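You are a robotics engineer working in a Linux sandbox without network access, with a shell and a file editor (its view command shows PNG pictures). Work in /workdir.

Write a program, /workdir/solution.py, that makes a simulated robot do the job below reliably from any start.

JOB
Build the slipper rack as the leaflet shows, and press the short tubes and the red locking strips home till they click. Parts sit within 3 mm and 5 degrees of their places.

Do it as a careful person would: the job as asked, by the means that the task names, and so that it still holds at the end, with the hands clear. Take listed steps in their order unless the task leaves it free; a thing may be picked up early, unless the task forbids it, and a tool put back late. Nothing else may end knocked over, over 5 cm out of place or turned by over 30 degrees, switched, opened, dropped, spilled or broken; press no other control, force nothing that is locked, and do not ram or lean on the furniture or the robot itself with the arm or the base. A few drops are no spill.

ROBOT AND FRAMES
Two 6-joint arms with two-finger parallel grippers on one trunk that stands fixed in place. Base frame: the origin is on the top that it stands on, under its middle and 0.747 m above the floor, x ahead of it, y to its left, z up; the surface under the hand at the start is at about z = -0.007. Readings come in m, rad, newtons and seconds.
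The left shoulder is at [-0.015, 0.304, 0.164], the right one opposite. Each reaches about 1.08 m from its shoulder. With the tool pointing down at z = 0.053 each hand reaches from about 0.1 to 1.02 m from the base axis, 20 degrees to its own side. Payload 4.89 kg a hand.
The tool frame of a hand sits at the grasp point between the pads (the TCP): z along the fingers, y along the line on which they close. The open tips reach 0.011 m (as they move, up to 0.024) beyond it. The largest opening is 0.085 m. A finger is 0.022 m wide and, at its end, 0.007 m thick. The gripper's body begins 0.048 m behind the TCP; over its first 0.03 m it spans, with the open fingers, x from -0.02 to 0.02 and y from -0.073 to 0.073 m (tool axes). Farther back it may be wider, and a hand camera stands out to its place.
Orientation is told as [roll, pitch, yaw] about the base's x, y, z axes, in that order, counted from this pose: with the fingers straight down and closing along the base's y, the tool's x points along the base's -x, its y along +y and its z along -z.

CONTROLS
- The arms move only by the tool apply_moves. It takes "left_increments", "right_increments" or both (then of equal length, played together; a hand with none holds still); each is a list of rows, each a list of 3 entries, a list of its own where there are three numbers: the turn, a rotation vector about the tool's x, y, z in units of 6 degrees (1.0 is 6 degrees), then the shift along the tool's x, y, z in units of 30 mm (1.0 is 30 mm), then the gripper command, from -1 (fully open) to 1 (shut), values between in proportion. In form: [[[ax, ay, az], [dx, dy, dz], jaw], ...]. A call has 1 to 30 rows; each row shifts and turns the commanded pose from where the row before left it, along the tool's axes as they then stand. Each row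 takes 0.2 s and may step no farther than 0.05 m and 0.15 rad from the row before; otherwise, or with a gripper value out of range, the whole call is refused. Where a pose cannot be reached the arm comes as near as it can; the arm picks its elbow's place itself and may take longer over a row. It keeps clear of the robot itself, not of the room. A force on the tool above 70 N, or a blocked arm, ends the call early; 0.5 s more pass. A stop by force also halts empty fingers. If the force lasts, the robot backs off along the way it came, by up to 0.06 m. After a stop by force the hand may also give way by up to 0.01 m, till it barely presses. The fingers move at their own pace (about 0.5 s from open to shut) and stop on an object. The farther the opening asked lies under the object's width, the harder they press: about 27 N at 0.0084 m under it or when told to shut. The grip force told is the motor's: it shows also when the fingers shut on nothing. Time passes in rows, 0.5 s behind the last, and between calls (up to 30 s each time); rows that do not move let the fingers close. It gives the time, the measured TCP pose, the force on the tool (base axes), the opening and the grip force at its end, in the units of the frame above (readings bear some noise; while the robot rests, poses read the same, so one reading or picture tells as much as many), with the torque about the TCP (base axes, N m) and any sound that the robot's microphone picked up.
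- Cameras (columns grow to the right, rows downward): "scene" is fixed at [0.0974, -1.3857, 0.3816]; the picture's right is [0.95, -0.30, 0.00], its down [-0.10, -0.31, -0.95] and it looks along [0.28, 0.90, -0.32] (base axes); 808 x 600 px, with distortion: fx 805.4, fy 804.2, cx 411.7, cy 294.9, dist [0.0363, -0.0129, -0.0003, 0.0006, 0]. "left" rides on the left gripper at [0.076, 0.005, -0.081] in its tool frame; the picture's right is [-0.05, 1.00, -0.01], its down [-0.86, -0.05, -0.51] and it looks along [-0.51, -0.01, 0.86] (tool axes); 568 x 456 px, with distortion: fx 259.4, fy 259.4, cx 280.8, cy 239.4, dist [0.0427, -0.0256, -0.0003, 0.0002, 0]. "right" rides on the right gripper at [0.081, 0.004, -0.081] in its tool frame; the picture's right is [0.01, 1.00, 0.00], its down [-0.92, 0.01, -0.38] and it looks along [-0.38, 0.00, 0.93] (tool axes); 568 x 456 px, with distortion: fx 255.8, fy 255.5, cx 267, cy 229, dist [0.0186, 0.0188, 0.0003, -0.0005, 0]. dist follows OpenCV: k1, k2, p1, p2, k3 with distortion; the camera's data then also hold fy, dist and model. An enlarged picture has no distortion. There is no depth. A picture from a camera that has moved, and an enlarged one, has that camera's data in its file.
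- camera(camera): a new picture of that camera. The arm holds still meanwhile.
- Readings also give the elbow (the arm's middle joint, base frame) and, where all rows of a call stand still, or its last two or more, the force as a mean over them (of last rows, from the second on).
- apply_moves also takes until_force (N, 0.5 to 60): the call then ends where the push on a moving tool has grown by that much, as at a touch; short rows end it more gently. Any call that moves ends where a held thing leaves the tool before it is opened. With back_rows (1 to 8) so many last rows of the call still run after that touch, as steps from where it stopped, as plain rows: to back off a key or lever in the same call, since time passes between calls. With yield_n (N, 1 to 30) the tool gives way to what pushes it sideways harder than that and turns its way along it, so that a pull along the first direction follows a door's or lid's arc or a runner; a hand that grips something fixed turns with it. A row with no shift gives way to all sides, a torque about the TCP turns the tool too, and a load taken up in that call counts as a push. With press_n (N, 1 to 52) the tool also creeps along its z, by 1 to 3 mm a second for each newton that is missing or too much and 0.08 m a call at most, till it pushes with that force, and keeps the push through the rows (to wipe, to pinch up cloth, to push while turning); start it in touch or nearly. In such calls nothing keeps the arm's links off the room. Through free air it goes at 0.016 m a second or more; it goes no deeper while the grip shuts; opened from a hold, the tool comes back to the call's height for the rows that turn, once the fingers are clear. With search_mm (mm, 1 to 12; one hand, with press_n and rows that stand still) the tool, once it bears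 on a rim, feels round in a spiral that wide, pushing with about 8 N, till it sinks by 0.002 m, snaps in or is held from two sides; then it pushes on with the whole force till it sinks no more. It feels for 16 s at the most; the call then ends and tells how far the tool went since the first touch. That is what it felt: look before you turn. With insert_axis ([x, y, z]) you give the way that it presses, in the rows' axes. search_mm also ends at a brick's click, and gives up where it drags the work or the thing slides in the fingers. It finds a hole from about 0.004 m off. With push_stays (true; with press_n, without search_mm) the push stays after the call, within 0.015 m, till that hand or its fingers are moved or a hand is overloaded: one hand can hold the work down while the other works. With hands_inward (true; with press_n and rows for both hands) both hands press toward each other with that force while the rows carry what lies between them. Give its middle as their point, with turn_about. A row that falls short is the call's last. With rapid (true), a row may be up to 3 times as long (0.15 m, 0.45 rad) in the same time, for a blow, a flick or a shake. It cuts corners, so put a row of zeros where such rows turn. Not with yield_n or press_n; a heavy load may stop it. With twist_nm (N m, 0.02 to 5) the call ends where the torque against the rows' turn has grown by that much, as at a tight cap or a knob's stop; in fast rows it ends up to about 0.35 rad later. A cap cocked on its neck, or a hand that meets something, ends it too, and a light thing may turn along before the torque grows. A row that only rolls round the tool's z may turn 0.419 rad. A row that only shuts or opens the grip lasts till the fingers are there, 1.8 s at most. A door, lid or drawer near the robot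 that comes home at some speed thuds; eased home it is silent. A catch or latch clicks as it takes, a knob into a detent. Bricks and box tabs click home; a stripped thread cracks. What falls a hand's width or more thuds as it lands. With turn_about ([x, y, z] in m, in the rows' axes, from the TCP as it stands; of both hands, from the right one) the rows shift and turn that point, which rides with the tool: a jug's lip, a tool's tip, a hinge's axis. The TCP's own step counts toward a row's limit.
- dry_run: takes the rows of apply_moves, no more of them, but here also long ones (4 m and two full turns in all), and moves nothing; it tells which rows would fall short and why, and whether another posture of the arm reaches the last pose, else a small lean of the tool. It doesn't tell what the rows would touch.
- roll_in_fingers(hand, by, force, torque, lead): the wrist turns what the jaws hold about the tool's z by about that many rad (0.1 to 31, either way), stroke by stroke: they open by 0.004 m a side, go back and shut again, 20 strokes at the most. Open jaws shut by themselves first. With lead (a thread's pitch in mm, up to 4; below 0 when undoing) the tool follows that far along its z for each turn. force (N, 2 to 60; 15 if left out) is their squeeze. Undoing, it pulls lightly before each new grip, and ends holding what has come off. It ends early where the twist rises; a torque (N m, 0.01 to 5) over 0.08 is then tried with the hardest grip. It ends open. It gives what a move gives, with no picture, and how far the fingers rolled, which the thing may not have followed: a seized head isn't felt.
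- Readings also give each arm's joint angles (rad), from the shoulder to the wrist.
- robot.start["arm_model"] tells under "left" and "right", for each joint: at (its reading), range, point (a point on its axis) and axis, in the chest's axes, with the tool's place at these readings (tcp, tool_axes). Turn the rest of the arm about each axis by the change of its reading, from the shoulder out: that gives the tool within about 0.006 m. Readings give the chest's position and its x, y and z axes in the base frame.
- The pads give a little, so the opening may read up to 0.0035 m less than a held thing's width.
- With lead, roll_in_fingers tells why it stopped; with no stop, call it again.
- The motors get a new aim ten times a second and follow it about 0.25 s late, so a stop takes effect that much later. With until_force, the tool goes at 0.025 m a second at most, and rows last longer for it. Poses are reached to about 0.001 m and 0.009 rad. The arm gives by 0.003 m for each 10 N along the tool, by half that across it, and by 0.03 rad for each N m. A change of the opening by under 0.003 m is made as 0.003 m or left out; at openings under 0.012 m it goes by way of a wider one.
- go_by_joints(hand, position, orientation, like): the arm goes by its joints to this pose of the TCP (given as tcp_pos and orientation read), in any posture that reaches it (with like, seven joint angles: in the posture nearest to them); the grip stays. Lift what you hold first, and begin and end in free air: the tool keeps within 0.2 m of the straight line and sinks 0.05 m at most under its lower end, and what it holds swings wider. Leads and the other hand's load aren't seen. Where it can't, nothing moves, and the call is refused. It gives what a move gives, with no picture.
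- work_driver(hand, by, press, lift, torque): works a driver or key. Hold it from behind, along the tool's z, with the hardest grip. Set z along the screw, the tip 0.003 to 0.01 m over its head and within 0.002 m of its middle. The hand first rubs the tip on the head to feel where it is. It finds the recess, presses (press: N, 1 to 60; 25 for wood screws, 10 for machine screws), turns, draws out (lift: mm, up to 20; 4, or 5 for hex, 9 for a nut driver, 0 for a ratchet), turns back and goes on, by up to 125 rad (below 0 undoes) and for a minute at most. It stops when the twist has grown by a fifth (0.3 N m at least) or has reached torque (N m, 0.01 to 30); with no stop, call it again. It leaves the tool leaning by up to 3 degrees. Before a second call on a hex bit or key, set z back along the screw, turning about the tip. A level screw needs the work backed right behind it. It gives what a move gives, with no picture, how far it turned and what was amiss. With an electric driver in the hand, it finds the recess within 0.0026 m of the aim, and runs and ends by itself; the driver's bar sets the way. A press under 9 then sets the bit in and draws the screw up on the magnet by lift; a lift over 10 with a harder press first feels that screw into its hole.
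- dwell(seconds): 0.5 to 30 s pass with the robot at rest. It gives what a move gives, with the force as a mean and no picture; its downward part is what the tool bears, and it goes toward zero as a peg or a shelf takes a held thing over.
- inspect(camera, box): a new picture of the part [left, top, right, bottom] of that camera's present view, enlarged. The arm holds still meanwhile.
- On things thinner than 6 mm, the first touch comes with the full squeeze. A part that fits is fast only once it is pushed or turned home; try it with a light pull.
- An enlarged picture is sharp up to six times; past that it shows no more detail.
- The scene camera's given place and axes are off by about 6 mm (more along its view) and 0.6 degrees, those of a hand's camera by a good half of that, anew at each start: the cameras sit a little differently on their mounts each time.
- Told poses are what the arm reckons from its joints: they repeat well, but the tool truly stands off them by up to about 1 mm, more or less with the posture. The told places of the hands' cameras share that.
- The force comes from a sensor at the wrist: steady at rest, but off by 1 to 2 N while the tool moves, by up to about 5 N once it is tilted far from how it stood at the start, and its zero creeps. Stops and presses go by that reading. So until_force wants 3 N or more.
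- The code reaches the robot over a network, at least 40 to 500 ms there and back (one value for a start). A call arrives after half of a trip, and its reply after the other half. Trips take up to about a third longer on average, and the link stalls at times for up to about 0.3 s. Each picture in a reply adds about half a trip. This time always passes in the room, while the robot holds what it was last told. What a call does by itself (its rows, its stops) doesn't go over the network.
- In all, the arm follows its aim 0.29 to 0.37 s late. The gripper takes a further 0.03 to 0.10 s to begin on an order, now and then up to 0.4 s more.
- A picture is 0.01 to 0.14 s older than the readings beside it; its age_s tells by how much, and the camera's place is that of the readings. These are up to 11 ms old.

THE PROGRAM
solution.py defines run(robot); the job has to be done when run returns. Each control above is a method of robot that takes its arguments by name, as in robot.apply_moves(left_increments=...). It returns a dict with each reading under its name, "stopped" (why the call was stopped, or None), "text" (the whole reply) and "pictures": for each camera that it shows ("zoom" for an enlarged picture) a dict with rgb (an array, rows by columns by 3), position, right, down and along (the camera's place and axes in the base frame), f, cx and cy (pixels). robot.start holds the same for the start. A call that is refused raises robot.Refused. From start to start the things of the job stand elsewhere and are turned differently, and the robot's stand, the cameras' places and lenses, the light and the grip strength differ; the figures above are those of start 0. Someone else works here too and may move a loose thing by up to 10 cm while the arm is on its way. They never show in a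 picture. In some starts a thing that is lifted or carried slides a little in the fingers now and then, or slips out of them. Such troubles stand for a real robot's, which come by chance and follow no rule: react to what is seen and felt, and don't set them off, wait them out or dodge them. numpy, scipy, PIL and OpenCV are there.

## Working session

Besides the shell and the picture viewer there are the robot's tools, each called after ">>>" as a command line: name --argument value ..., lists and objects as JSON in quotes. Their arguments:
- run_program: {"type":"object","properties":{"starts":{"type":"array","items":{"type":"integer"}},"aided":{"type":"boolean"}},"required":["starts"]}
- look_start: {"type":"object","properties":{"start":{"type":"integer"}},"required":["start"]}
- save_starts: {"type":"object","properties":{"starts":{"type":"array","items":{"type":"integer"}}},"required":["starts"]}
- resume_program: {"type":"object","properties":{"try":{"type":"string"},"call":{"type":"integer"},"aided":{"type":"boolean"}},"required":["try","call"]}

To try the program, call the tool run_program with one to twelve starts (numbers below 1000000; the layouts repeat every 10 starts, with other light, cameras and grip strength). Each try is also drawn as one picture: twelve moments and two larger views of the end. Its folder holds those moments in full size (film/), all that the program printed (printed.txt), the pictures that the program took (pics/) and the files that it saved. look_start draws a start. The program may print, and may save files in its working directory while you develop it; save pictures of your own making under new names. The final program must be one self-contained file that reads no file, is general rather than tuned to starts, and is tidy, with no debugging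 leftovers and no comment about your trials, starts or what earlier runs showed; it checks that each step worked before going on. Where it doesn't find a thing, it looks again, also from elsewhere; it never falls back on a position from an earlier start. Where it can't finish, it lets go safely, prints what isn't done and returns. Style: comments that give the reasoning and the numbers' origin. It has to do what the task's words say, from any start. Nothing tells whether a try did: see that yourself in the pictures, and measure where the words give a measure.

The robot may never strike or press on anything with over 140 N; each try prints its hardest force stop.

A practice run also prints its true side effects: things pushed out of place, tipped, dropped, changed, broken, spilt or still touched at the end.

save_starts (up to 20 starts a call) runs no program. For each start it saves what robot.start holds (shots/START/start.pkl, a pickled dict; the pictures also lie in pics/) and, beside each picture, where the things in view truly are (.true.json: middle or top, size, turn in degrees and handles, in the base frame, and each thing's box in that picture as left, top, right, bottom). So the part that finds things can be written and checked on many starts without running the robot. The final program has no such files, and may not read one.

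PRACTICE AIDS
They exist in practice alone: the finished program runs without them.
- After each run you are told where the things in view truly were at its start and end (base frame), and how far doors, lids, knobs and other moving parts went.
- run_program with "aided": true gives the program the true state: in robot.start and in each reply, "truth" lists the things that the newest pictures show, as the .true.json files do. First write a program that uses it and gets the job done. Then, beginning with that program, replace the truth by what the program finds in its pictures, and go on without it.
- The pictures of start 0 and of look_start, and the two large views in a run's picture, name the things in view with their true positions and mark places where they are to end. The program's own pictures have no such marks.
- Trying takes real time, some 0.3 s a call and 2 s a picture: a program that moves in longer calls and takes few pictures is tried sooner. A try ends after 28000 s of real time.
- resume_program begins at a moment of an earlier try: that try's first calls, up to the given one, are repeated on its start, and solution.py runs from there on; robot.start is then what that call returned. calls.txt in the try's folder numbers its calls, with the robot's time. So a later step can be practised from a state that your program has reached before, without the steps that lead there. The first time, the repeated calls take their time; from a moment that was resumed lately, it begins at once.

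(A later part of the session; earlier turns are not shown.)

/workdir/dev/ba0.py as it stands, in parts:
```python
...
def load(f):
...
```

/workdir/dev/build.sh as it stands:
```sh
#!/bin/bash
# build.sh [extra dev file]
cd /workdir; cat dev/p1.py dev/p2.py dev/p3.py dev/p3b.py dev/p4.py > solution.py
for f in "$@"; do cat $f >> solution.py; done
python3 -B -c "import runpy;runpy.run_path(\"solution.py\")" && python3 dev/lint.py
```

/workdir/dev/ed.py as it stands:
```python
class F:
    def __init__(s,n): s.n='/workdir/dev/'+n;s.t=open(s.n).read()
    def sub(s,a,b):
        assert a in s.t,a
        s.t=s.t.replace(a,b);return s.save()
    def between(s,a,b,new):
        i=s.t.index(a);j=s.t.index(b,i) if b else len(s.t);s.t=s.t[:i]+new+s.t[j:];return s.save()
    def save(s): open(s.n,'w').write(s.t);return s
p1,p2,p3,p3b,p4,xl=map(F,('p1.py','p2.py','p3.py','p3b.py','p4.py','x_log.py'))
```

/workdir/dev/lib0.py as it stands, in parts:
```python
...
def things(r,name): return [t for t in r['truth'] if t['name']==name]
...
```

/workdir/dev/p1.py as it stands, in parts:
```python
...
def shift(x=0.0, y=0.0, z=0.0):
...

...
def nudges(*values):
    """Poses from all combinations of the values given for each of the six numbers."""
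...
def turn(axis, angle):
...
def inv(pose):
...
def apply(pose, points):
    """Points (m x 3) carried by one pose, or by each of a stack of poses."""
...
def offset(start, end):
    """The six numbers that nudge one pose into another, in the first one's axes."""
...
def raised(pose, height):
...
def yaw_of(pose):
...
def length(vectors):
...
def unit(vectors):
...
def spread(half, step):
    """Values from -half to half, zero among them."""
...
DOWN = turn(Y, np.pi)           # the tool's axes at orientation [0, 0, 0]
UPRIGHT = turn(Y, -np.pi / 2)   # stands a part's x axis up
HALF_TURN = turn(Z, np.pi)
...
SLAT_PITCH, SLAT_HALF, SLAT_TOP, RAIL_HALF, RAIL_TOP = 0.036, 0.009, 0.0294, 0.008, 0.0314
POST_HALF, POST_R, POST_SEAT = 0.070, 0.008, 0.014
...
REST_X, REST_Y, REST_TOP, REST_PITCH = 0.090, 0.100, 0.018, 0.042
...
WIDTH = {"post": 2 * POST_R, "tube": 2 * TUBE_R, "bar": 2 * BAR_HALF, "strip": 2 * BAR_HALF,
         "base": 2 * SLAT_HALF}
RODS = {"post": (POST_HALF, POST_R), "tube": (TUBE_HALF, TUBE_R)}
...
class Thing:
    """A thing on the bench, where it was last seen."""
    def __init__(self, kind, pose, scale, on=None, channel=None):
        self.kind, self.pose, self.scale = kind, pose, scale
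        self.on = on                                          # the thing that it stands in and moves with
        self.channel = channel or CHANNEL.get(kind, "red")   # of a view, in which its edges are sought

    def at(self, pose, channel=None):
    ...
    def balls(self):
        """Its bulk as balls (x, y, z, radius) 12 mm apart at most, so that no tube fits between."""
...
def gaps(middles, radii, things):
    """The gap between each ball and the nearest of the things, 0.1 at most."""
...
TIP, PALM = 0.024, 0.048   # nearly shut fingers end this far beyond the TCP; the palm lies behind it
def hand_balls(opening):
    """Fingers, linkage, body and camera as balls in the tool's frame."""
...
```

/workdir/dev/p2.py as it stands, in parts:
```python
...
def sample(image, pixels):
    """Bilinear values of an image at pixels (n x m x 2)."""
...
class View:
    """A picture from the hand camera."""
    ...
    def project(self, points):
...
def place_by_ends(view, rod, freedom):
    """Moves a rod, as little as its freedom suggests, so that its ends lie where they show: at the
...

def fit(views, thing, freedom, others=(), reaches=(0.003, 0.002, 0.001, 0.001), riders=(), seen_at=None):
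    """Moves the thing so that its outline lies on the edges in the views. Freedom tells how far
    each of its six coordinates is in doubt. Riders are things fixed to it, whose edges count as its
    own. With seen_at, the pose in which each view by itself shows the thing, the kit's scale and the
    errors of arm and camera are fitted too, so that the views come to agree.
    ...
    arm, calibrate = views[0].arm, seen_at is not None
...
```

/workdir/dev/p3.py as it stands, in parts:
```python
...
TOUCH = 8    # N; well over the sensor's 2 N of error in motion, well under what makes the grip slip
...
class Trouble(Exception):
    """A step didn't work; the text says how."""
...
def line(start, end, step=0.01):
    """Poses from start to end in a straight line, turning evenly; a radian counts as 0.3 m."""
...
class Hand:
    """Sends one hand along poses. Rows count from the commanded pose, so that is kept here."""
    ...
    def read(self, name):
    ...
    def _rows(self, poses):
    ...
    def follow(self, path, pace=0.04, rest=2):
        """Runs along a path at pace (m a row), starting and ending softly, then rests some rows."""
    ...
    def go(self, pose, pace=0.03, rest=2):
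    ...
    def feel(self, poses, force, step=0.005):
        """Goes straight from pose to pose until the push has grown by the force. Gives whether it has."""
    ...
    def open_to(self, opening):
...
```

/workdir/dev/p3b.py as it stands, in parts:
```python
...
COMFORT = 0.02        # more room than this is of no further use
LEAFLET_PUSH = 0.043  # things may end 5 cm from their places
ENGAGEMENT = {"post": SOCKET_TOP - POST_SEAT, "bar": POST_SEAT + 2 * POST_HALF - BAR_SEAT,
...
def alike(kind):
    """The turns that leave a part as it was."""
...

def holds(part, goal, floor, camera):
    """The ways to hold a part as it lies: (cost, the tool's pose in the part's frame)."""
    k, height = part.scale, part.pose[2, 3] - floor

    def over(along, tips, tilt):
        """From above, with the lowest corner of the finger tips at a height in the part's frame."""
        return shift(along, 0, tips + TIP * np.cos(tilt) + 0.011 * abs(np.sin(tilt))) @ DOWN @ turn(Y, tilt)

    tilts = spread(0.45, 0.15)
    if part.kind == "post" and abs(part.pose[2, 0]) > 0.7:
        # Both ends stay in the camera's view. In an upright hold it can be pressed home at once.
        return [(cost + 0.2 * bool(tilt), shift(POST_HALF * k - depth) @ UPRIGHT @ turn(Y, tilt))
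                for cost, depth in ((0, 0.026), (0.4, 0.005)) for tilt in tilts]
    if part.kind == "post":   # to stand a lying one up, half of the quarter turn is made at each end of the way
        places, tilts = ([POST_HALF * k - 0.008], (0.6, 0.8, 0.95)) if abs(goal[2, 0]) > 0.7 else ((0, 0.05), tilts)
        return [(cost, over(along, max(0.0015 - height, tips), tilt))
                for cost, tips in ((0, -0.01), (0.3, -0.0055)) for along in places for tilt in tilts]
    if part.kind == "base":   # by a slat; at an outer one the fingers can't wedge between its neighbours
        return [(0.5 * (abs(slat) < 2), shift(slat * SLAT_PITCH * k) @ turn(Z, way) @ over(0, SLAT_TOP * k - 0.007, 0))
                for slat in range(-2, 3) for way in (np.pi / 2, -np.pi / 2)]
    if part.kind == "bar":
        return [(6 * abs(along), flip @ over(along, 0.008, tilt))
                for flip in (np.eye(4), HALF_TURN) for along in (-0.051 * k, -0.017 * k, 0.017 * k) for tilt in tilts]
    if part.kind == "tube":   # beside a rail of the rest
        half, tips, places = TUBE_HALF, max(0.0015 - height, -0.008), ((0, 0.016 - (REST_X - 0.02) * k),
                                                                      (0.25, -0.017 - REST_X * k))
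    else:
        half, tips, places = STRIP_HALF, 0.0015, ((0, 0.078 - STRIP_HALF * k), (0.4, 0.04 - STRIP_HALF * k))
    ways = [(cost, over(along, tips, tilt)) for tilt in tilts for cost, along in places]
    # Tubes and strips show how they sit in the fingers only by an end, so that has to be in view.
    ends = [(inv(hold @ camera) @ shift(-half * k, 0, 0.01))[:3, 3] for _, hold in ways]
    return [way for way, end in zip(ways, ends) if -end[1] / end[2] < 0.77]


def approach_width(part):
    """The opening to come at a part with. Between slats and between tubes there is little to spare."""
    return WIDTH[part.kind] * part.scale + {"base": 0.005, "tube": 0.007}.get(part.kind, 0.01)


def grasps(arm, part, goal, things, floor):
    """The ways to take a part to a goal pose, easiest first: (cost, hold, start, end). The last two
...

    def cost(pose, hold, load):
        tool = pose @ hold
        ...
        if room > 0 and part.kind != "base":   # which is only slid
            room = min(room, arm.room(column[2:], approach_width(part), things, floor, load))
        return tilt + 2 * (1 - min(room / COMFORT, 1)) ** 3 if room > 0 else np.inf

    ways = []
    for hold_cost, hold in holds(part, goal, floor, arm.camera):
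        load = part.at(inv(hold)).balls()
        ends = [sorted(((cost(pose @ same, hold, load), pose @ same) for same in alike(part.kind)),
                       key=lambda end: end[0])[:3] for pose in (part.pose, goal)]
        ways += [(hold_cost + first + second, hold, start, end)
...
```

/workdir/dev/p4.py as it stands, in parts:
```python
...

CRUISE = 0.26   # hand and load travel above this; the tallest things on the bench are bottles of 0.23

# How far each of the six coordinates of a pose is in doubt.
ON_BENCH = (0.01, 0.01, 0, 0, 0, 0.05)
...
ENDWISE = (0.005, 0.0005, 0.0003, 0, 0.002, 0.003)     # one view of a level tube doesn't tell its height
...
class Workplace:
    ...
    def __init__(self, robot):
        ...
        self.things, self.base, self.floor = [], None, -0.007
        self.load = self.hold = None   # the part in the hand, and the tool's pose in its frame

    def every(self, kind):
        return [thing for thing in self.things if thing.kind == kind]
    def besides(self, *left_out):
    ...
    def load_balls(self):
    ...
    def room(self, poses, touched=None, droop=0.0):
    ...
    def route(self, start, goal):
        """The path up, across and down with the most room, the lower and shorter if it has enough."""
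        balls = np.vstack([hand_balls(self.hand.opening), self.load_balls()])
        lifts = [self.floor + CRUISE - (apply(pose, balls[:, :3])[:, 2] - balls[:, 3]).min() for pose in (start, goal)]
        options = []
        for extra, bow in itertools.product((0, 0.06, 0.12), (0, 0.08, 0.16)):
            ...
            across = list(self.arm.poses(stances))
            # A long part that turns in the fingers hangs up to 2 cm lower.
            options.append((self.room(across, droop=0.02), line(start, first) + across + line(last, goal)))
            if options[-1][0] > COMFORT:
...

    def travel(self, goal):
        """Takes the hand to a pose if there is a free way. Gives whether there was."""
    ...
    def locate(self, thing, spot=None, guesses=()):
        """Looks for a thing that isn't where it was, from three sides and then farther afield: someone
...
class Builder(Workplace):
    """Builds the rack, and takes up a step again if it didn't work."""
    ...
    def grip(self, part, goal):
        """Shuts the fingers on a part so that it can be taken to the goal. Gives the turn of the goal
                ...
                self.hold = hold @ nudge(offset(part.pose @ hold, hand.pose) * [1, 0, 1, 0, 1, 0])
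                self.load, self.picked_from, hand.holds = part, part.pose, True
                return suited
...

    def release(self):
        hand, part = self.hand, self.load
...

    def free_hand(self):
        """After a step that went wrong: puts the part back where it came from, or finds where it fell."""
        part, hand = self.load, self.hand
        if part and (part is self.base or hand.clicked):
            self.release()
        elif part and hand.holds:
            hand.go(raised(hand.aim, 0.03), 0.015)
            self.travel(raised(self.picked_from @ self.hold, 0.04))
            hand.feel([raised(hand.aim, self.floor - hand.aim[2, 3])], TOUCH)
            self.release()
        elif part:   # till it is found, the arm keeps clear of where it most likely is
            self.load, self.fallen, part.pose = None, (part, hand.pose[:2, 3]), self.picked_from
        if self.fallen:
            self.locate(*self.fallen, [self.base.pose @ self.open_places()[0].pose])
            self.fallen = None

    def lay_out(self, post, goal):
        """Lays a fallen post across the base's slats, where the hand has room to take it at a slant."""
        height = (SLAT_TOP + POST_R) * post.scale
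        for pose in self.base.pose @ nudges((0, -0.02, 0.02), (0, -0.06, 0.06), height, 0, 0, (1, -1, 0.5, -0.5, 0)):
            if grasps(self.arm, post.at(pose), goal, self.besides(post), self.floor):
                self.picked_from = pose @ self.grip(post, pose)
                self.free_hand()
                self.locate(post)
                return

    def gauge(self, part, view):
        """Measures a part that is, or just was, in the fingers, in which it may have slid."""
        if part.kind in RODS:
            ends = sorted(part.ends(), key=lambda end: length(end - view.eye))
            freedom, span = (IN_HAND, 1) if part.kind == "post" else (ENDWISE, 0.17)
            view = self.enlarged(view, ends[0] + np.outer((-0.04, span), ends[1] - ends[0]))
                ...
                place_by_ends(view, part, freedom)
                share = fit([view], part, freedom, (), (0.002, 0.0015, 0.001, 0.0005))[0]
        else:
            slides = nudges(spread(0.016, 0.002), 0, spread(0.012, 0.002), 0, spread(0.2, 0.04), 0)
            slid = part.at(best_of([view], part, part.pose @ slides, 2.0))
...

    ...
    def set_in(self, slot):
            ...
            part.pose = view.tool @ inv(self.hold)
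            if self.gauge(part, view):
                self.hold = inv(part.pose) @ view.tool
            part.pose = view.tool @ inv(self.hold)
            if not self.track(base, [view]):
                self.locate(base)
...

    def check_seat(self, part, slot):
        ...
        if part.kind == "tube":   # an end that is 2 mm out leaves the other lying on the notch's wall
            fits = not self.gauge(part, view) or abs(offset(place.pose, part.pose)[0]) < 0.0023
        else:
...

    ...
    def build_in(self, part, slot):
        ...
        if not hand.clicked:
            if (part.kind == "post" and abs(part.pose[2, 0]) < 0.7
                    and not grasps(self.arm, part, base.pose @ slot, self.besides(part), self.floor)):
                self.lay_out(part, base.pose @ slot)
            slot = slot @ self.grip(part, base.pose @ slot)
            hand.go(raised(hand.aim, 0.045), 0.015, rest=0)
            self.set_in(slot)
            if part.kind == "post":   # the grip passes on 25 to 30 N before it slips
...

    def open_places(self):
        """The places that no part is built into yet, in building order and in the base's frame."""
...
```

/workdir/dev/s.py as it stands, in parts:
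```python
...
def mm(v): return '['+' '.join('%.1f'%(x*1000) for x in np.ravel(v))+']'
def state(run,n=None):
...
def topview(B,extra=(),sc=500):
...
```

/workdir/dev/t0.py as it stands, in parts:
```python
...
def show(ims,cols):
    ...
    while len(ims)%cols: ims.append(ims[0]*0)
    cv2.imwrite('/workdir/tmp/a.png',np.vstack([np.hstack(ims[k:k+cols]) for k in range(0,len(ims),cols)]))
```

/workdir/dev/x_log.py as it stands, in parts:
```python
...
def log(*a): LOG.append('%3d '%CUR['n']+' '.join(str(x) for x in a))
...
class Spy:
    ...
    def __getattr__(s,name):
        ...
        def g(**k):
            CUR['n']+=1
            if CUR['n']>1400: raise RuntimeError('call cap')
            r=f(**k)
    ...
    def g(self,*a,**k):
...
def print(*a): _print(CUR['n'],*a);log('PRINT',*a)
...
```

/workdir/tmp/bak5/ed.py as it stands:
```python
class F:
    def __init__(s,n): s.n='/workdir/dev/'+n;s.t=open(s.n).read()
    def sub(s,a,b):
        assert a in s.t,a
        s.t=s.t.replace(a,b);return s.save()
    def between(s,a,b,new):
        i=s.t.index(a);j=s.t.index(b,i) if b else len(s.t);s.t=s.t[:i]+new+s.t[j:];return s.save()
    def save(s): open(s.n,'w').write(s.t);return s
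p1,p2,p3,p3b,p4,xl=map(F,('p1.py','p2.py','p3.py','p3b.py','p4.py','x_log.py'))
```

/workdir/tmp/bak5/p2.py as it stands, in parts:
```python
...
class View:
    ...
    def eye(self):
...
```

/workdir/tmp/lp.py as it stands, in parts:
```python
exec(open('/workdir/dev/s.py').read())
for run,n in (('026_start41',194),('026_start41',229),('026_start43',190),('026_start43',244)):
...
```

```bash
cd /workdir && cat > dev/x_drop.py <<'E'

# ---- dev: let go of each part once somewhere in the first seconds of its carry
_si=Builder.set_in;_sd=Hand.send;DROPPED=[];DROPKINDS=globals().get('DROPKINDS',('post','bar','tube','strip'));ARM={}
def si(self,slot):
    p=self.load
    if p not in DROPPED and p.kind in DROPKINDS:
        DROPPED.append(p);rng=np.random.default_rng(int(abs(self.floor)*1e8)+len(DROPPED))
        ARM.update(left=int(rng.integers(2,19)),w=WIDTH[p.kind]*p.scale+.004,kind=p.kind,piv=rng.uniform(0,.1)*(p.kind!='post')*-np.sign(inv(self.hold)[0,3]))
    try: return _si(self,slot)
    finally: ARM.clear()
def sd(self,poses,**o):
    if ARM and self.holds and not o:
        i=min(ARM['left'],len(poses)-6);a=dict(ARM);ARM.clear()
        part=[q@turn(Y,a['piv']*np.clip(j-i+2,0,3)) for j,q in enumerate(poses[:i+2])]
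        if max(length(offset(u,v)[3:]) for u,v in zip(part,part[1:]))>.148: part=poses[:i+2]
        rows=self._rows(part)
        for r in rows['right_increments'][i:]: r[2]=1-a['w']/.0425
        self.reply=self.robot.apply_moves(**rows);self.aim=self.pose
        log('  INDUCED DROP',a['kind'],i,'of',len(poses),mm(self.aim[:3,3]));self.open_to(0);raise Trouble('dev: caught again')
    return _sd(self,poses,**o)
Builder.set_in=si;Hand.send=sd
E
cat > tmp/e.py <<'E'
exec(open('/workdir/dev/ed.py').read())
p1.sub('''        self.kind, self.pose, self.scale = kind, pose, scale
''','''        self.kind, self.pose, self.scale = kind, pose, scale
        self.home = pose                                      # where it was first seen
''')
p3b.between('def holds(','def approach_width','''def holds(part, goal, floor, camera):
    """The ways to hold a part as it lies: (cost, the tool's pose in the part's frame)."""
    k = part.scale

    def over(along, tips, tilt):
        """From above, with the lowest corner of the finger tips at a height in the part's frame."""
        tips = max(tips, floor + 0.0015 - (part.pose @ shift(along))[2, 3])
        return shift(along, 0, tips + TIP * np.cos(tilt) + 0.011 * abs(np.sin(tilt))) @ DOWN @ turn(Y, tilt)

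    tilts = spread(0.45, 0.15)
    if part.kind == "base":   # by a slat; at an outer one the fingers can't wedge between its neighbours
        return [(0.5 * (abs(slat) < 2), shift(slat * SLAT_PITCH * k) @ turn(Z, way) @ over(0, SLAT_TOP * k - 0.007, 0))
                for slat in range(-2, 3) for way in (np.pi / 2, -np.pi / 2)]
    if part.kind == "post" and abs(part.pose[2, 0]) > 0.7:
        # Both ends stay in the camera's view. In an upright hold it can be pressed home at once.
        return [(cost + 0.2 * bool(tilt), shift(POST_HALF * k - depth) @ UPRIGHT @ turn(Y, tilt))
                for cost, depth in ((0, 0.026), (0.4, 0.005)) for tilt in tilts]
    depths = {"post": (-0.01, -0.0055), "tube": (-0.008, -0.004), "bar": (0.008, 0.02), "strip": (0.0015,)}[part.kind]
    half = length(part.ends()[0] - part.ends()[1]) / 2
    if part.kind == "post" and abs(goal[2, 0]) > 0.7:   # half of the quarter turn is made at each end of the way
        places, tilts = [(0, half - 0.008)], (0.6, 0.8, 0.95)
    elif goal[2, 3] < floor + POST_HALF:   # it is only laid down elsewhere, so any hold will do
        places, tilts = [(-4 * along, along) for along in np.arange(0.01 - half, 0.005, 0.02)], spread(0.6, 0.3)
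    else:   # a bar between its notches, a tube best beside a rail of the rest
        places = {"bar": [(6 * abs(along), along * k) for along in (-0.051, -0.017, 0.017)],
                  "tube": [(0, 0.016 - (REST_X - 0.02) * k), (0.25, -0.017 - REST_X * k), (0.6, -0.08 * k)],
                  "strip": [(0, 0.078 - half), (0.4, 0.04 - half)]}[part.kind]
    ways = [(cost + 0.5 * (tips > depths[0]), flip @ over(along, tips, tilt))
            for flip in (np.eye(4), HALF_TURN)[:1 + (part.kind == "bar")]
            for tips in depths for tilt in tilts for cost, along in places]
    if part.kind in ("post", "bar") or goal[2, 3] < floor + POST_HALF:
        return ways
    # Tubes and strips show how they sit in the fingers only by an end, so that has to be in view.
    ends = [(inv(hold @ camera) @ shift(-half, 0, 0.01))[:3, 3] for _, hold in ways]
    return [way for way, end in zip(ways, ends) if -end[1] / end[2] < 0.77]


''')
p4.between('    def free_hand(self):','    def gauge(','''    def free_hand(self):
        """After a step that went wrong: puts the part back where it came from, and sees how it lies or
        where it fell."""
        part, hand = self.load, self.hand
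        if part and (part is self.base or hand.clicked):
            self.release()
        elif part:
            if hand.holds:
                hand.go(raised(hand.aim, 0.03), 0.015)
                self.travel(raised(self.picked_from @ self.hold, 0.02 + self.droop))
                hand.feel([raised(hand.aim, self.floor - hand.aim[2, 3])], TOUCH)
                self.release()
            # Till it is found, the arm keeps clear of where it most likely is.
            self.load, self.fallen, part.pose = None, (part, hand.pose[:2, 3]), self.picked_from
        if self.fallen:
            self.locate(*self.fallen, [self.base.pose @ self.open_places()[0].pose])
            self.fallen = None

    def lay_out(self, part, goal):
        """Lays a stray part where the hand has room to take it as its goal needs: back where it was at
        first or, if it is a post and has to be taken at a slant, across the base's slats."""
        height = (SLAT_TOP + POST_R) * part.scale
        poses = (self.base.pose @ nudges((0, -0.02, 0.02), (0, -0.06, 0.06), height, 0, 0, (1, -1, 0.5, -0.5, 0))
                 if part.kind == "post" else [thing.home for thing in self.every(part.kind)])
        for pose in poses:
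            if (gaps(np.linspace(*part.at(pose).ends(), 9), 0, self.besides(part)).min() > -0.001
                    and grasps(self.arm, part.at(pose), goal, self.besides(part), self.floor)):
                self.picked_from = pose @ self.grip(part, pose)
                return self.free_hand()

''')
p4.sub('''        self.load = self.hold = None   # the part in the hand, and the tool's pose in its frame
''','''        self.load = self.hold = None   # the part in the hand, and the tool's pose in its frame
        self.droop = DROOP             # how much lower than that it may hang
''')
p4.sub('''            # A long part that turns in the fingers hangs up to 2 cm lower.
            options.append((self.room(across, droop=0.02),''','''            options.append((self.room(across, droop=self.droop),''')
p4.sub('''        balls = np.vstack([hand_balls(self.hand.opening), self.load_balls()])
''','''        balls = np.vstack([hand_balls(self.hand.opening), self.load_balls()])
        cruise = self.floor + CRUISE + (self.droop - DROOP if self.load else 0)
''')
p4.sub("lifts = [self.floor + CRUISE - (apply","lifts = [cruise - (apply")
p4.sub("self.room(across, droop=self.droop)","self.room(across, droop=DROOP)")
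p4.sub('''bottles of 0.23
''','''bottles of 0.23
DROOP = 0.02    # a long part that turns a little in the fingers hangs this much lower
''')
p4.sub("self.load, self.picked_from, hand.holds = part, part.pose, True","self.load, self.picked_from, self.droop, hand.holds = part, part.pose, DROOP, True")
p4.sub('''            if self.gauge(part, view):
                self.hold = inv(part.pose) @ view.tool
            part.pose = view.tool @ inv(self.hold)
''','''            if not self.gauge(part, view):
                self.droop = length(part.ends()[0] - part.pose[:3, 3])   # it may hang by its end
                raise Trouble(f"a {part.kind} has slid far in the fingers")
            self.hold = inv(part.pose) @ view.tool
''')
p4.sub('''            if (part.kind == "post" and abs(part.pose[2, 0]) < 0.7
                    and not grasps(self.arm, part, base.pose @ slot, self.besides(part), self.floor)):
''','''            if (abs(part.pose[2, 0]) < 0.7 and length(offset(part.home, part.pose)[:3]) > 0.01 and not part.on
                    and not grasps(self.arm, part, base.pose @ slot, self.besides(part), self.floor)):
''')
xl.sub("if CUR['n']>1400","if CUR['n']>2500")
E
python3 tmp/e.py && cat > tmp/g.py <<'E'
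exec(open('/workdir/dev/s.py').read())
import json,os
B=state('029_start106');k=B.base.scale
print(list(B.L['state']))
def pic(f):
    j=json.load(open(f'/workdir/runs/028_start106/pics/{f}.json'));j['rgb']=cv2.imread(f'/workdir/runs/028_start106/pics/{f}.png')[...,::-1];return j
for f in ('353_zoom','372_zoom','376_zoom','300_zoom'):
    v=View(pic(f),.0112,B.arm)
    for al in (0.016-.07*k,):
        hold=shift(al,0,-.008+TIP)@DOWN
        t=Thing('tube',v.tool@inv(hold),k);p=t.pose
        for _ in range(2):
            place_by_ends(v,t,ENDWISE);s=fit([v],t,ENDWISE,(),(0.002,0.0015,0.001,0.0005))
        print(f,s,mm(offset(p,t.pose)))
B=state('029_start100',265)
part=[t for t in B.every('tube') if t.on is None][0]
for t in B.things: t.home=t.pose
goal=B.base.pose@B.open_places()[0].pose
t0=time.time();g=grasps(B.arm,part,goal,B.besides(part),B.floor);print(len(g),time.time()-t0,g and (g[0][0],mm(g[0][1][:3,3])))
home=state('029_start100').things[B.things.index(part)].pose
t0=time.time();g=grasps(B.arm,part,home,B.besides(part),B.floor);print(len(g),time.time()-t0,g and (g[0][0],mm(g[0][1][:3,3])))
print(mm(part.ends()));cv2.imwrite('/workdir/tmp/a.png',topview(B,[part]))
E
ls runs/028_start106/pics | grep -E "^(29|30)" | grep png | tr '\n' ' '; python3 tmp/g.py
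```

```text
292_right.png 298_right.png 299_zoom.png 304_right.png 305_zoom.png [30, 47, 68, 88, 109, 128, 161, 169, 193, 209, 225, 243, 261, 280, 300, 311, 336, 368, 386, 413]
353_zoom [0.3] [2.6 0.1 -0.0 -0.0 0.0 -0.3]
372_zoom [0.7] [12.4 0.2 0.0 -0.0 0.0 -0.5]
376_zoom [0.85] [20.3 0.6 0.0 0.0 0.1 -2.3]Traceback (most recent call last):
  File "/workdir/tmp/g.py", line 8, in <module>
    v=View(pic(f),.0112,B.arm)
           ~~~^^^
  File "/workdir/tmp/g.py", line 6, in pic
    j=json.load(open(f'/workdir/runs/028_start106/pics/{f}.json'));j['rgb']=cv2.imread(f'/workdir/runs/028_start106/pics/{f}.png')[...,::-1];return j
                ~~~~^^^^^^^^^^^^^^^^^^^^^^^^^^^^^^^^^^^^^^^^^^^^^
FileNotFoundError: [Errno 2] No such file or directory: '/workdir/runs/028_start106/pics/300_zoom.json'
```

```bash
cd /workdir && cat dev/sv.py; cat > tmp/g2.py <<'E'
exec(open('/workdir/dev/s.py').read())
import json,os,glob
def pics(run):
    calls=[l.split() for l in open(f'/workdir/runs/{run}/calls.txt') if l[0].isdigit()]
    pc=[int(c[0]) for c in calls if c[3] in('camera','inspect')]
    fs=sorted(f[:-4] for f in os.listdir(f'/workdir/runs/{run}/pics') if f.endswith('.png'))[3:]
    def pic(n):
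        f=dict(zip(pc,fs))[n]
        j=json.load(open(f'/workdir/runs/{run}/pics/{f}.json'));j['rgb']=cv2.imread(f'/workdir/runs/{run}/pics/{f}.png')[...,::-1];return j
    return pic
def test(v,t): return '%.2f/%.2f'%(fit([v],t.at(t.pose),np.zeros(6),(),(0.0005,))[0],fit([v],t.at(t.pose),ENDWISE,(),(0.001,))[0])
for run in ('029_start106','029_start100','022_start44','022_start52','022_start57','022_start58'):
    B=state(run);pic=pics(run);last={}
    for f in B.L['fits']:
        if f['who']=='gauge' and f['kind'] in RODS: last[f['n'][0]]=f
    for kind in RODS:
      for held in (1,0):
        print(run,kind,held,*[test(View(pic(n-1),B.L['pics'][n][1],B.arm),Thing(kind,f['after'],f['k'])) for n,f in last.items() if f['kind']==kind and (B.L['pics'][n][1]<WIDTH[kind]+.003)==held])
B=state('029_start106');k=B.base.scale;pic=pics('028_start106')
for n in (312,330,334):
    v=View(pic(n+1),.0112,B.arm);hold=shift(0.016-.07*k,0,-.008+TIP)@DOWN
    t=Thing('tube',v.tool@inv(hold),k);p=t.pose
    for _ in range(2):
        place_by_ends(v,t,ENDWISE);s=fit([v],t,ENDWISE,(),(0.002,0.0015,0.001,0.0005))
    print(n,s,test(View(pic(n),.0112,B.arm),t))
E
python3 tmp/g2.py; sed -i "s/,'300_zoom'//" tmp/g.py; python3 tmp/g.py | tail -3
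```

```text
exec(open('/workdir/dev/s.py').read());import json,glob
_t=open('/workdir/dev/t0.py').read();exec(_t[_t.index('def draw'):]);_t=open('/workdir/dev/v.py').read();exec(_t[_t.index('def loadrun'):_t.index('if __name__')])
029_start106 post 1 0.96/0.96 0.96/0.96 0.98/0.94 0.98/0.98
029_start106 post 0
029_start106 tube 1 0.94/0.94 1.00/1.00 1.00/0.97 0.90/0.94 1.00/1.00
029_start106 tube 0 0.71/0.76 0.66/0.66 0.68/0.68 0.71/0.80 0.80/0.80
029_start100 post 1 0.96/0.96 0.98/0.98 1.00/0.98 0.96/0.94
029_start100 post 0
029_start100 tube 1 0.68/0.65 0.97/0.97 0.53/0.53 0.91/0.89
029_start100 tube 0 0.74/0.77 0.83/0.88 0.84/0.84 0.80/0.80
022_start44 post 1 0.96/0.94 0.94/0.96 0.92/0.90 1.00/0.98
022_start44 post 0
022_start44 tube 1 0.97/0.97 1.00/1.00 0.97/0.94 0.97/0.97 0.97/0.97
022_start44 tube 0 0.92/0.90 0.74/0.77 0.64/0.73 0.72/0.70 0.81/0.80
022_start52 post 1 0.86/0.88 0.90/0.92 0.92/0.92 0.94/0.94 0.98/0.98
022_start52 post 0
022_start52 tube 1 0.97/0.97 0.96/1.00 1.00/1.00 0.93/0.93 0.93/0.93
022_start52 tube 0 0.92/0.92 0.71/0.90 0.62/0.73 0.63/0.65 0.75/0.87
022_start57 post 1 0.91/0.91 0.94/0.94 1.00/0.98 0.94/0.94
022_start57 post 0
022_start57 tube 1 0.90/0.87 0.94/0.94 0.91/0.88 0.90/0.94 0.94/0.94
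022_start57 tube 0 0.65/0.76 0.66/0.70 0.59/0.64 0.76/0.77 0.69/0.69
022_start58 post 1 0.91/0.91 0.98/0.98 0.94/0.94 0.96/0.96
022_start58 post 0
022_start58 tube 1 0.93/0.93 1.00/1.00 1.00/1.00 0.90/0.97 0.97/0.97
022_start58 tube 0 0.67/0.76 0.70/0.78 0.92/0.93 0.97/0.97 0.81/0.81
312 [0.3] 0.29/0.32
330 [0.7] 0.81/0.81
334 [0.85] 0.85/0.88
0 2.713050603866577 []
0 6.241379976272583 []
[174.5 -127.6 26.6 468.9 -212.3 -0.1]
```

```bash
cd /workdir && cat > tmp/g3.py <<'E'
exec(open('/workdir/dev/s.py').read())
B=state('029_start100',265)
part=[t for t in B.every('tube') if t.on is None][0]
home=state('029_start100').things[B.things.index(part)].pose
things=B.besides(part)
for c,hold in holds(part,home,B.floor,B.arm.camera):
    if abs(hold[0,2])>.01: continue
    for flip in (np.eye(4),HALF_TURN):
        tool=part.pose@flip@hold;col=[raised(tool,h) for h in (0,.02,.045,.07,.1,.13,.16,.2,.25)];load=part.at(inv(hold)).balls()
        print(mm(tool[:3,3]),mm([B.arm.room([p],approach_width(part),things,B.floor) for p in col]),mm([B.arm.room([p],approach_width(part),things,B.floor,load) for p in col[2:]]))
E
python3 tmp/g3.py | head -14
```

```text
[185.4 -130.7 41.7] [68.1 68.1 67.6 69.0 76.2 86.3 100.0 100.0 100.0] [23.3 23.0 22.8 22.5 -7.0 78.9 100.0]
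[460.7 -209.9 16.7] [-85.9 -85.8 -85.6 -85.5 -85.3 -80.9 -66.7 63.8 100.0] [-85.6 -85.5 -85.3 -80.9 -66.7 63.8 100.0]
[204.6 -136.2 39.9] [56.9 51.5 50.6 51.9 60.0 71.2 89.4 100.0 100.0] [23.3 23.0 22.8 22.5 -7.0 78.9 100.0]
[441.6 -204.4 18.4] [-33.6 -32.3 -32.0 -21.3 -83.3 -71.7 -35.0 72.3 100.0] [-32.0 -21.3 -83.3 -71.7 -35.0 72.3 100.0]
[223.7 -141.7 38.2] [43.1 36.9 35.4 36.7 45.7 58.3 78.2 100.0 100.0] [23.3 23.0 22.8 22.5 -7.0 78.9 100.0]
[422.4 -198.9 20.1] [-25.7 -24.4 -23.9 -20.4 -70.1 -58.1 -3.4 73.7 100.0] [-23.9 -20.4 -70.1 -58.1 -7.0 73.7 100.0]
[242.9 -147.3 36.5] [-2.7 25.9 23.6 24.8 34.8 48.4 69.8 100.0 100.0] [23.3 23.0 22.8 22.5 -7.0 78.9 100.0]
[403.3 -193.4 21.9] [-17.8 -16.4 -21.9 -25.3 -38.4 -29.5 28.3 75.4 100.0] [-21.9 -25.3 -38.4 -29.5 -7.0 75.4 100.0]
[262.0 -152.8 34.7] [-9.6 18.9 15.6 16.6 26.6 41.2 63.8 98.8 100.0] [15.6 16.6 22.8 22.5 -7.0 78.9 100.0]
[384.1 -187.9 23.6] [-11.8 -11.8 -23.7 -28.0 -22.9 1.6 37.1 77.1 100.0] [-23.7 -28.0 -22.9 1.6 -7.0 77.1 100.0]
[281.2 -158.3 33.0] [-13.3 12.4 7.7 8.5 18.6 34.3 58.1 94.2 100.0] [7.7 8.5 18.6 22.5 -7.0 78.9 100.0]
[365.0 -182.4 25.4] [-13.2 -13.2 -25.4 -26.3 -16.4 9.8 39.3 79.1 100.0] [-25.4 -26.3 -16.4 9.8 -7.0 78.9 100.0]
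[300.3 -163.8 31.2] [7.8 6.7 -0.2 0.4 10.5 27.6 52.8 90.0 100.0] [-0.2 0.4 10.5 22.5 -7.0 78.9 100.0]
[345.8 -176.9 27.1] [-0.5 -6.4 -19.1 -18.9 -8.6 14.0 42.5 81.7 100.0] [-19.1 -18.9 -8.6 14.0 -7.0 78.9 100.0]
```

View /workdir/tmp/a.png

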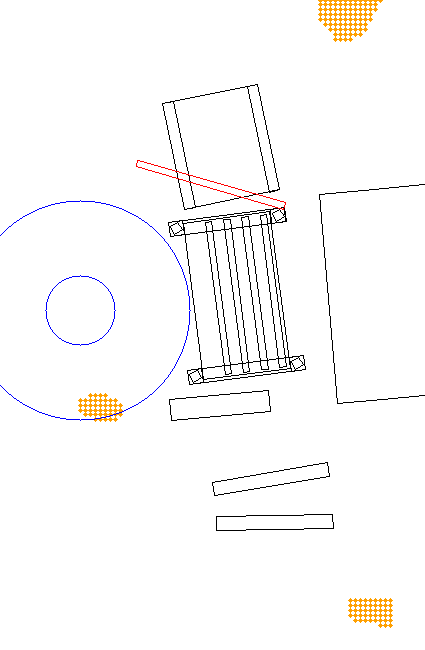

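```bash
cd /workdir && sed -e "s/^def test.*/def test(v,t):\n    eye=apply(inv(t.pose),v.eye[None])[0];side=unit(np.cross(eye,X));h,r=np.multiply(RODS[t.kind],t.scale)\n    px=v.project(apply(t.pose,spread(.9,.02)[:,None,None]*h*X+spread(.6,.15)[:,None]*r*side));ok=sample(v.open,px).min(1)>.99\n    g=sample(v.rgb,px)[ok].sum(2);return '%.2f'%np.median(1-g.min(1)\/g.max(1))/" -e "s/pic(n-1)/pic(n)/; s/test(View(pic(n),.0112/test(View(pic(n+1),.0112/" tmp/g2.py > tmp/g4.py; python3 tmp/g4.py | grep -v "post 0"
```

```text
029_start106 post 1 0.29 0.15 0.31 0.38
029_start106 tube 1 0.39 0.42 0.38 0.38 0.49
029_start106 tube 0 0.32 0.41 0.30 0.33 0.44
029_start100 post 1 0.32 0.09 0.41 0.49
029_start100 tube 1 0.74 0.59 0.80 0.62
029_start100 tube 0 0.71 0.68 0.65 0.64
022_start44 post 1 0.31 0.24 0.45 0.27
022_start44 tube 1 0.67 0.41 0.54 0.54 0.54
022_start44 tube 0 0.74 0.55 0.53 0.59 0.61
022_start52 post 1 0.37 0.38 0.28 0.40 0.40
022_start52 tube 1 0.35 0.42 0.44 0.47 0.44
022_start52 tube 0 0.50 0.43 0.44 0.46 0.44
022_start57 post 1 0.17 0.17 0.43 0.28
022_start57 tube 1 0.60 0.51 0.51 0.67 0.65
022_start57 tube 0 0.46 0.51 0.56 0.63 0.62
022_start58 post 1 0.12 0.27 0.35 0.32
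022_start58 tube 1 0.38 0.37 0.39 0.41 0.47
022_start58 tube 0 0.41 0.40 0.42 0.45 0.48
312 [0.3] 0.70
330 [0.7] 0.72
334 [0.85] 0.70
```

```bash
cd /workdir && sed -i "s/return '%.2f'%np.median(1-g.min(1)\/g.max(1))/return '%.3f'%np.median(np.abs(np.diff(np.log(g+10))))/; s/spread(.6,.15)/spread(.8,.1)/" tmp/g4.py; python3 tmp/g4.py | grep -v "post"
```

```text
029_start106 tube 1 0.064 0.072 0.061 0.063 0.097
029_start106 tube 0 0.055 0.089 0.044 0.058 0.106
029_start100 tube 1 0.070 0.086 0.103 0.083
029_start100 tube 0 0.172 0.148 0.198 0.187
022_start44 tube 1 nan 0.069 0.064 0.066 0.066
022_start44 tube 0 0.095 0.079 0.054 0.058 0.063
022_start52 tube 1 0.050 0.053 0.068 0.077 0.081
022_start52 tube 0 0.095 0.050 0.064 0.060 0.062
022_start57 tube 1 0.081 0.061 0.063 0.130 0.119
022_start57 tube 0 0.100 0.060 0.075 0.130 0.150
022_start58 tube 1 0.065 0.069 0.069 0.073 0.090
022_start58 tube 0 0.064 0.072 0.069 0.079 0.085
312 [0.3] 0.051
330 [0.7] 0.021
334 [0.85] 0.020
numpy/_core/fromnumeric.py:3860: RuntimeWarning: Mean of empty slice.
  return _methods._mean(a, axis=axis, dtype=dtype,
numpy/_core/_methods.py:144: RuntimeWarning: invalid value encountered in divide
  ret = ret.dtype.type(ret / rcount)
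```

```bash
cd /workdir && cat > tmp/e.py <<'E'
exec(open('/workdir/dev/ed.py').read())
p2.sub('''def fit(views, thing,''','''def looks_round(view, rod):
    """Whether there is round steel where a rod is thought to be. A slat or a notch has the same
    outline, but its shade changes by 2 % at most in a tenth of the radius; a tube's, by 4 to 20 %."""
    half, radius = np.multiply(RODS[rod.kind], rod.scale)
    side = unit(np.cross(apply(inv(rod.pose), view.eye[None])[0], X))
    pixels = view.project(apply(rod.pose, spread(0.98, 0.02)[:, None, None] * half * X
                                + spread(0.8, 0.1)[:, None] * radius * side))
    shades = np.log(sample(view.rgb, pixels)[sample(view.open, pixels).min(1) > 0.99].sum(2) + 10)
    return not len(shades) or np.median(np.abs(np.diff(shades))) > 0.028


def fit(views, thing,''')
p4.sub('''                share = fit([view], part, freedom, (), (0.002, 0.0015, 0.001, 0.0005))[0]
''','''                share = fit([view], part, freedom, (), (0.002, 0.0015, 0.001, 0.0005))[0]
            share *= part.kind == "post" or looks_round(view, part)
''')
p4.sub("fits = not self.gauge(part, view) or abs(","fits = self.gauge(part, view) and abs(")
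p3b.sub('''def grasps(''','''def way_out(part, things):
    """The least step aside after which a part, once lifted a little, can rise freely: it may have
    fallen with an end under the rack."""
    balls = part.balls()
    for distance, angle in itertools.product((0, 0.015, 0.03, 0.06, 0.1, 0.15), np.arange(8) * np.pi / 4):
        step = distance * turn(Z, yaw_of(part.pose) + angle)[:3, 0]
        way = LIFT * Z + np.vstack([np.linspace(0, step, 10)[3:], np.linspace(step, step + 0.15 * Z, 15)])
        if gaps(balls[:, :3] + way[:, None], balls[:, 3], things).min() > 0.003:
            return shift(*step)
    return shift()


def grasps(''')
p3b.sub('''LEAFLET_PUSH =''','''LIFT = 0.045          # this much takes a part clear of its stand and its neighbours
LEAFLET_PUSH =''')
p3b.sub("def cost(pose, hold, load):","def cost(pose, hold, load, aside):")
p3b.sub("arm.room(column[2:], approach","arm.room(aside @ column[2:], approach")
p3b.sub('''    ways = []
    for hold_cost''','''    ways, out = [], way_out(part, things)
    for hold_cost''')
p3b.sub('''        ends = [sorted(((cost(pose @ same, hold, load), pose @ same) for same in alike(part.kind)),
                       key=lambda end: end[0])[:3] for pose in (part.pose, goal)]''','''        ends = [sorted(((cost(pose @ same, hold, load, aside), pose @ same) for same in alike(part.kind)),
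                       key=lambda end: end[0])[:3] for pose, aside in ((part.pose, out), (goal, shift()))]''')
p4.sub('''                self.load, self.picked_from, self.droop, hand.holds = part, part.pose, DROOP, True
''','''                self.load, self.droop, hand.holds = part, DROOP, True
''')
p4.sub('''    def release(self):''','''    def pick_up(self, part, goal):
        """Grips a part and lifts it clear. Gives the turn of the goal that suits the hold."""
        hand, aside = self.hand, way_out(part, self.besides(part))
        suited = self.grip(part, goal)
        self.picked_from, lifted = aside @ part.pose, raised(hand.aim, LIFT)
        hand.follow(line(hand.aim, lifted) + line(lifted, aside @ lifted), 0.015, rest=0)
        return suited

    def release(self):''')
p4.sub('''            slot = slot @ self.grip(part, base.pose @ slot)
            hand.go(raised(hand.aim, 0.045), 0.015, rest=0)
''','''            slot = slot @ self.pick_up(part, base.pose @ slot)
''')
p4.sub("self.picked_from = pose @ self.grip(part, pose)","self.picked_from = pose @ self.pick_up(part, pose)")
E
python3 tmp/e.py; dev/build.sh dev/x_log.py dev/x_drop.py; sed -i "s/spread(.9,.02)/spread(.98,.02)/; s/^for run in (/for run in ('019_start30','019_start31','019_start33','019_start34','019_start35','019_start39','020_start38','020_start42','027_start43',/" tmp/g4.py; python3 tmp/g4.py 2>&1| grep -v "post"; python3 tmp/g.py | tail -3
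```

```text
NO ATTR {'CELL', 'append', 'TOP'}
lines 1572 long []
numpy/_core/fromnumeric.py:3860: RuntimeWarning: Mean of empty slice.
  return _methods._mean(a, axis=axis, dtype=dtype,
numpy/_core/_methods.py:144: RuntimeWarning: invalid value encountered in divide
  ret = ret.dtype.type(ret / rcount)
019_start30 tube 1 0.063 0.089 0.085 0.107 0.107
019_start30 tube 0 0.094 0.100 0.106 0.112 0.126
019_start31 tube 1 0.068 0.071 0.076 0.058 0.084
019_start31 tube 0 0.113 0.080 0.100 0.061 0.106
019_start33 tube 1 0.053 0.067 0.093 0.070 0.071
019_start33 tube 0 0.127 0.061 0.096 0.060 0.064
019_start34 tube 1 0.060 0.061 0.063 0.065 0.079
019_start34 tube 0 0.095 0.056 0.064 0.067 0.092
019_start35 tube 1 0.072 0.071 0.077 0.076 0.095
019_start35 tube 0 0.065 0.067 0.048 0.055 0.089
019_start39 tube 1 0.069 0.064 0.047 0.047 0.053
019_start39 tube 0 0.068 0.073 0.055 0.055 0.056
020_start38 tube 1
020_start38 tube 0
020_start42 tube 1 0.076 0.074 0.054 0.077 0.061
020_start42 tube 0 0.107 0.122 0.092 0.064
Traceback (most recent call last):
  File "/workdir/tmp/g4.py", line 21, in <module>
    print(run,kind,held,*[test(View(pic(n),B.L['pics'][n][1],B.arm),Thing(kind,f['after'],f['k'])) for n,f in last.items() if f['kind']==kind and (B.L['pics'][n][1]<WIDTH[kind]+.003)==held])
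                                    ~~~^^^
  File "/workdir/tmp/g4.py", line 8, in pic
    f=dict(zip(pc,fs))[n]
      ~~~~~~~~~~~~~~~~^^^
KeyError: 557
267 3.1075334548950195 (np.float64(0.3400236914178762), '[-114.3 0.0 16.0]')
459 6.229325771331787 (np.float64(0.37440970833355935), '[-3.8 0.0 16.0]')
[174.5 -127.6 26.6 468.9 -212.3 -0.1]
```

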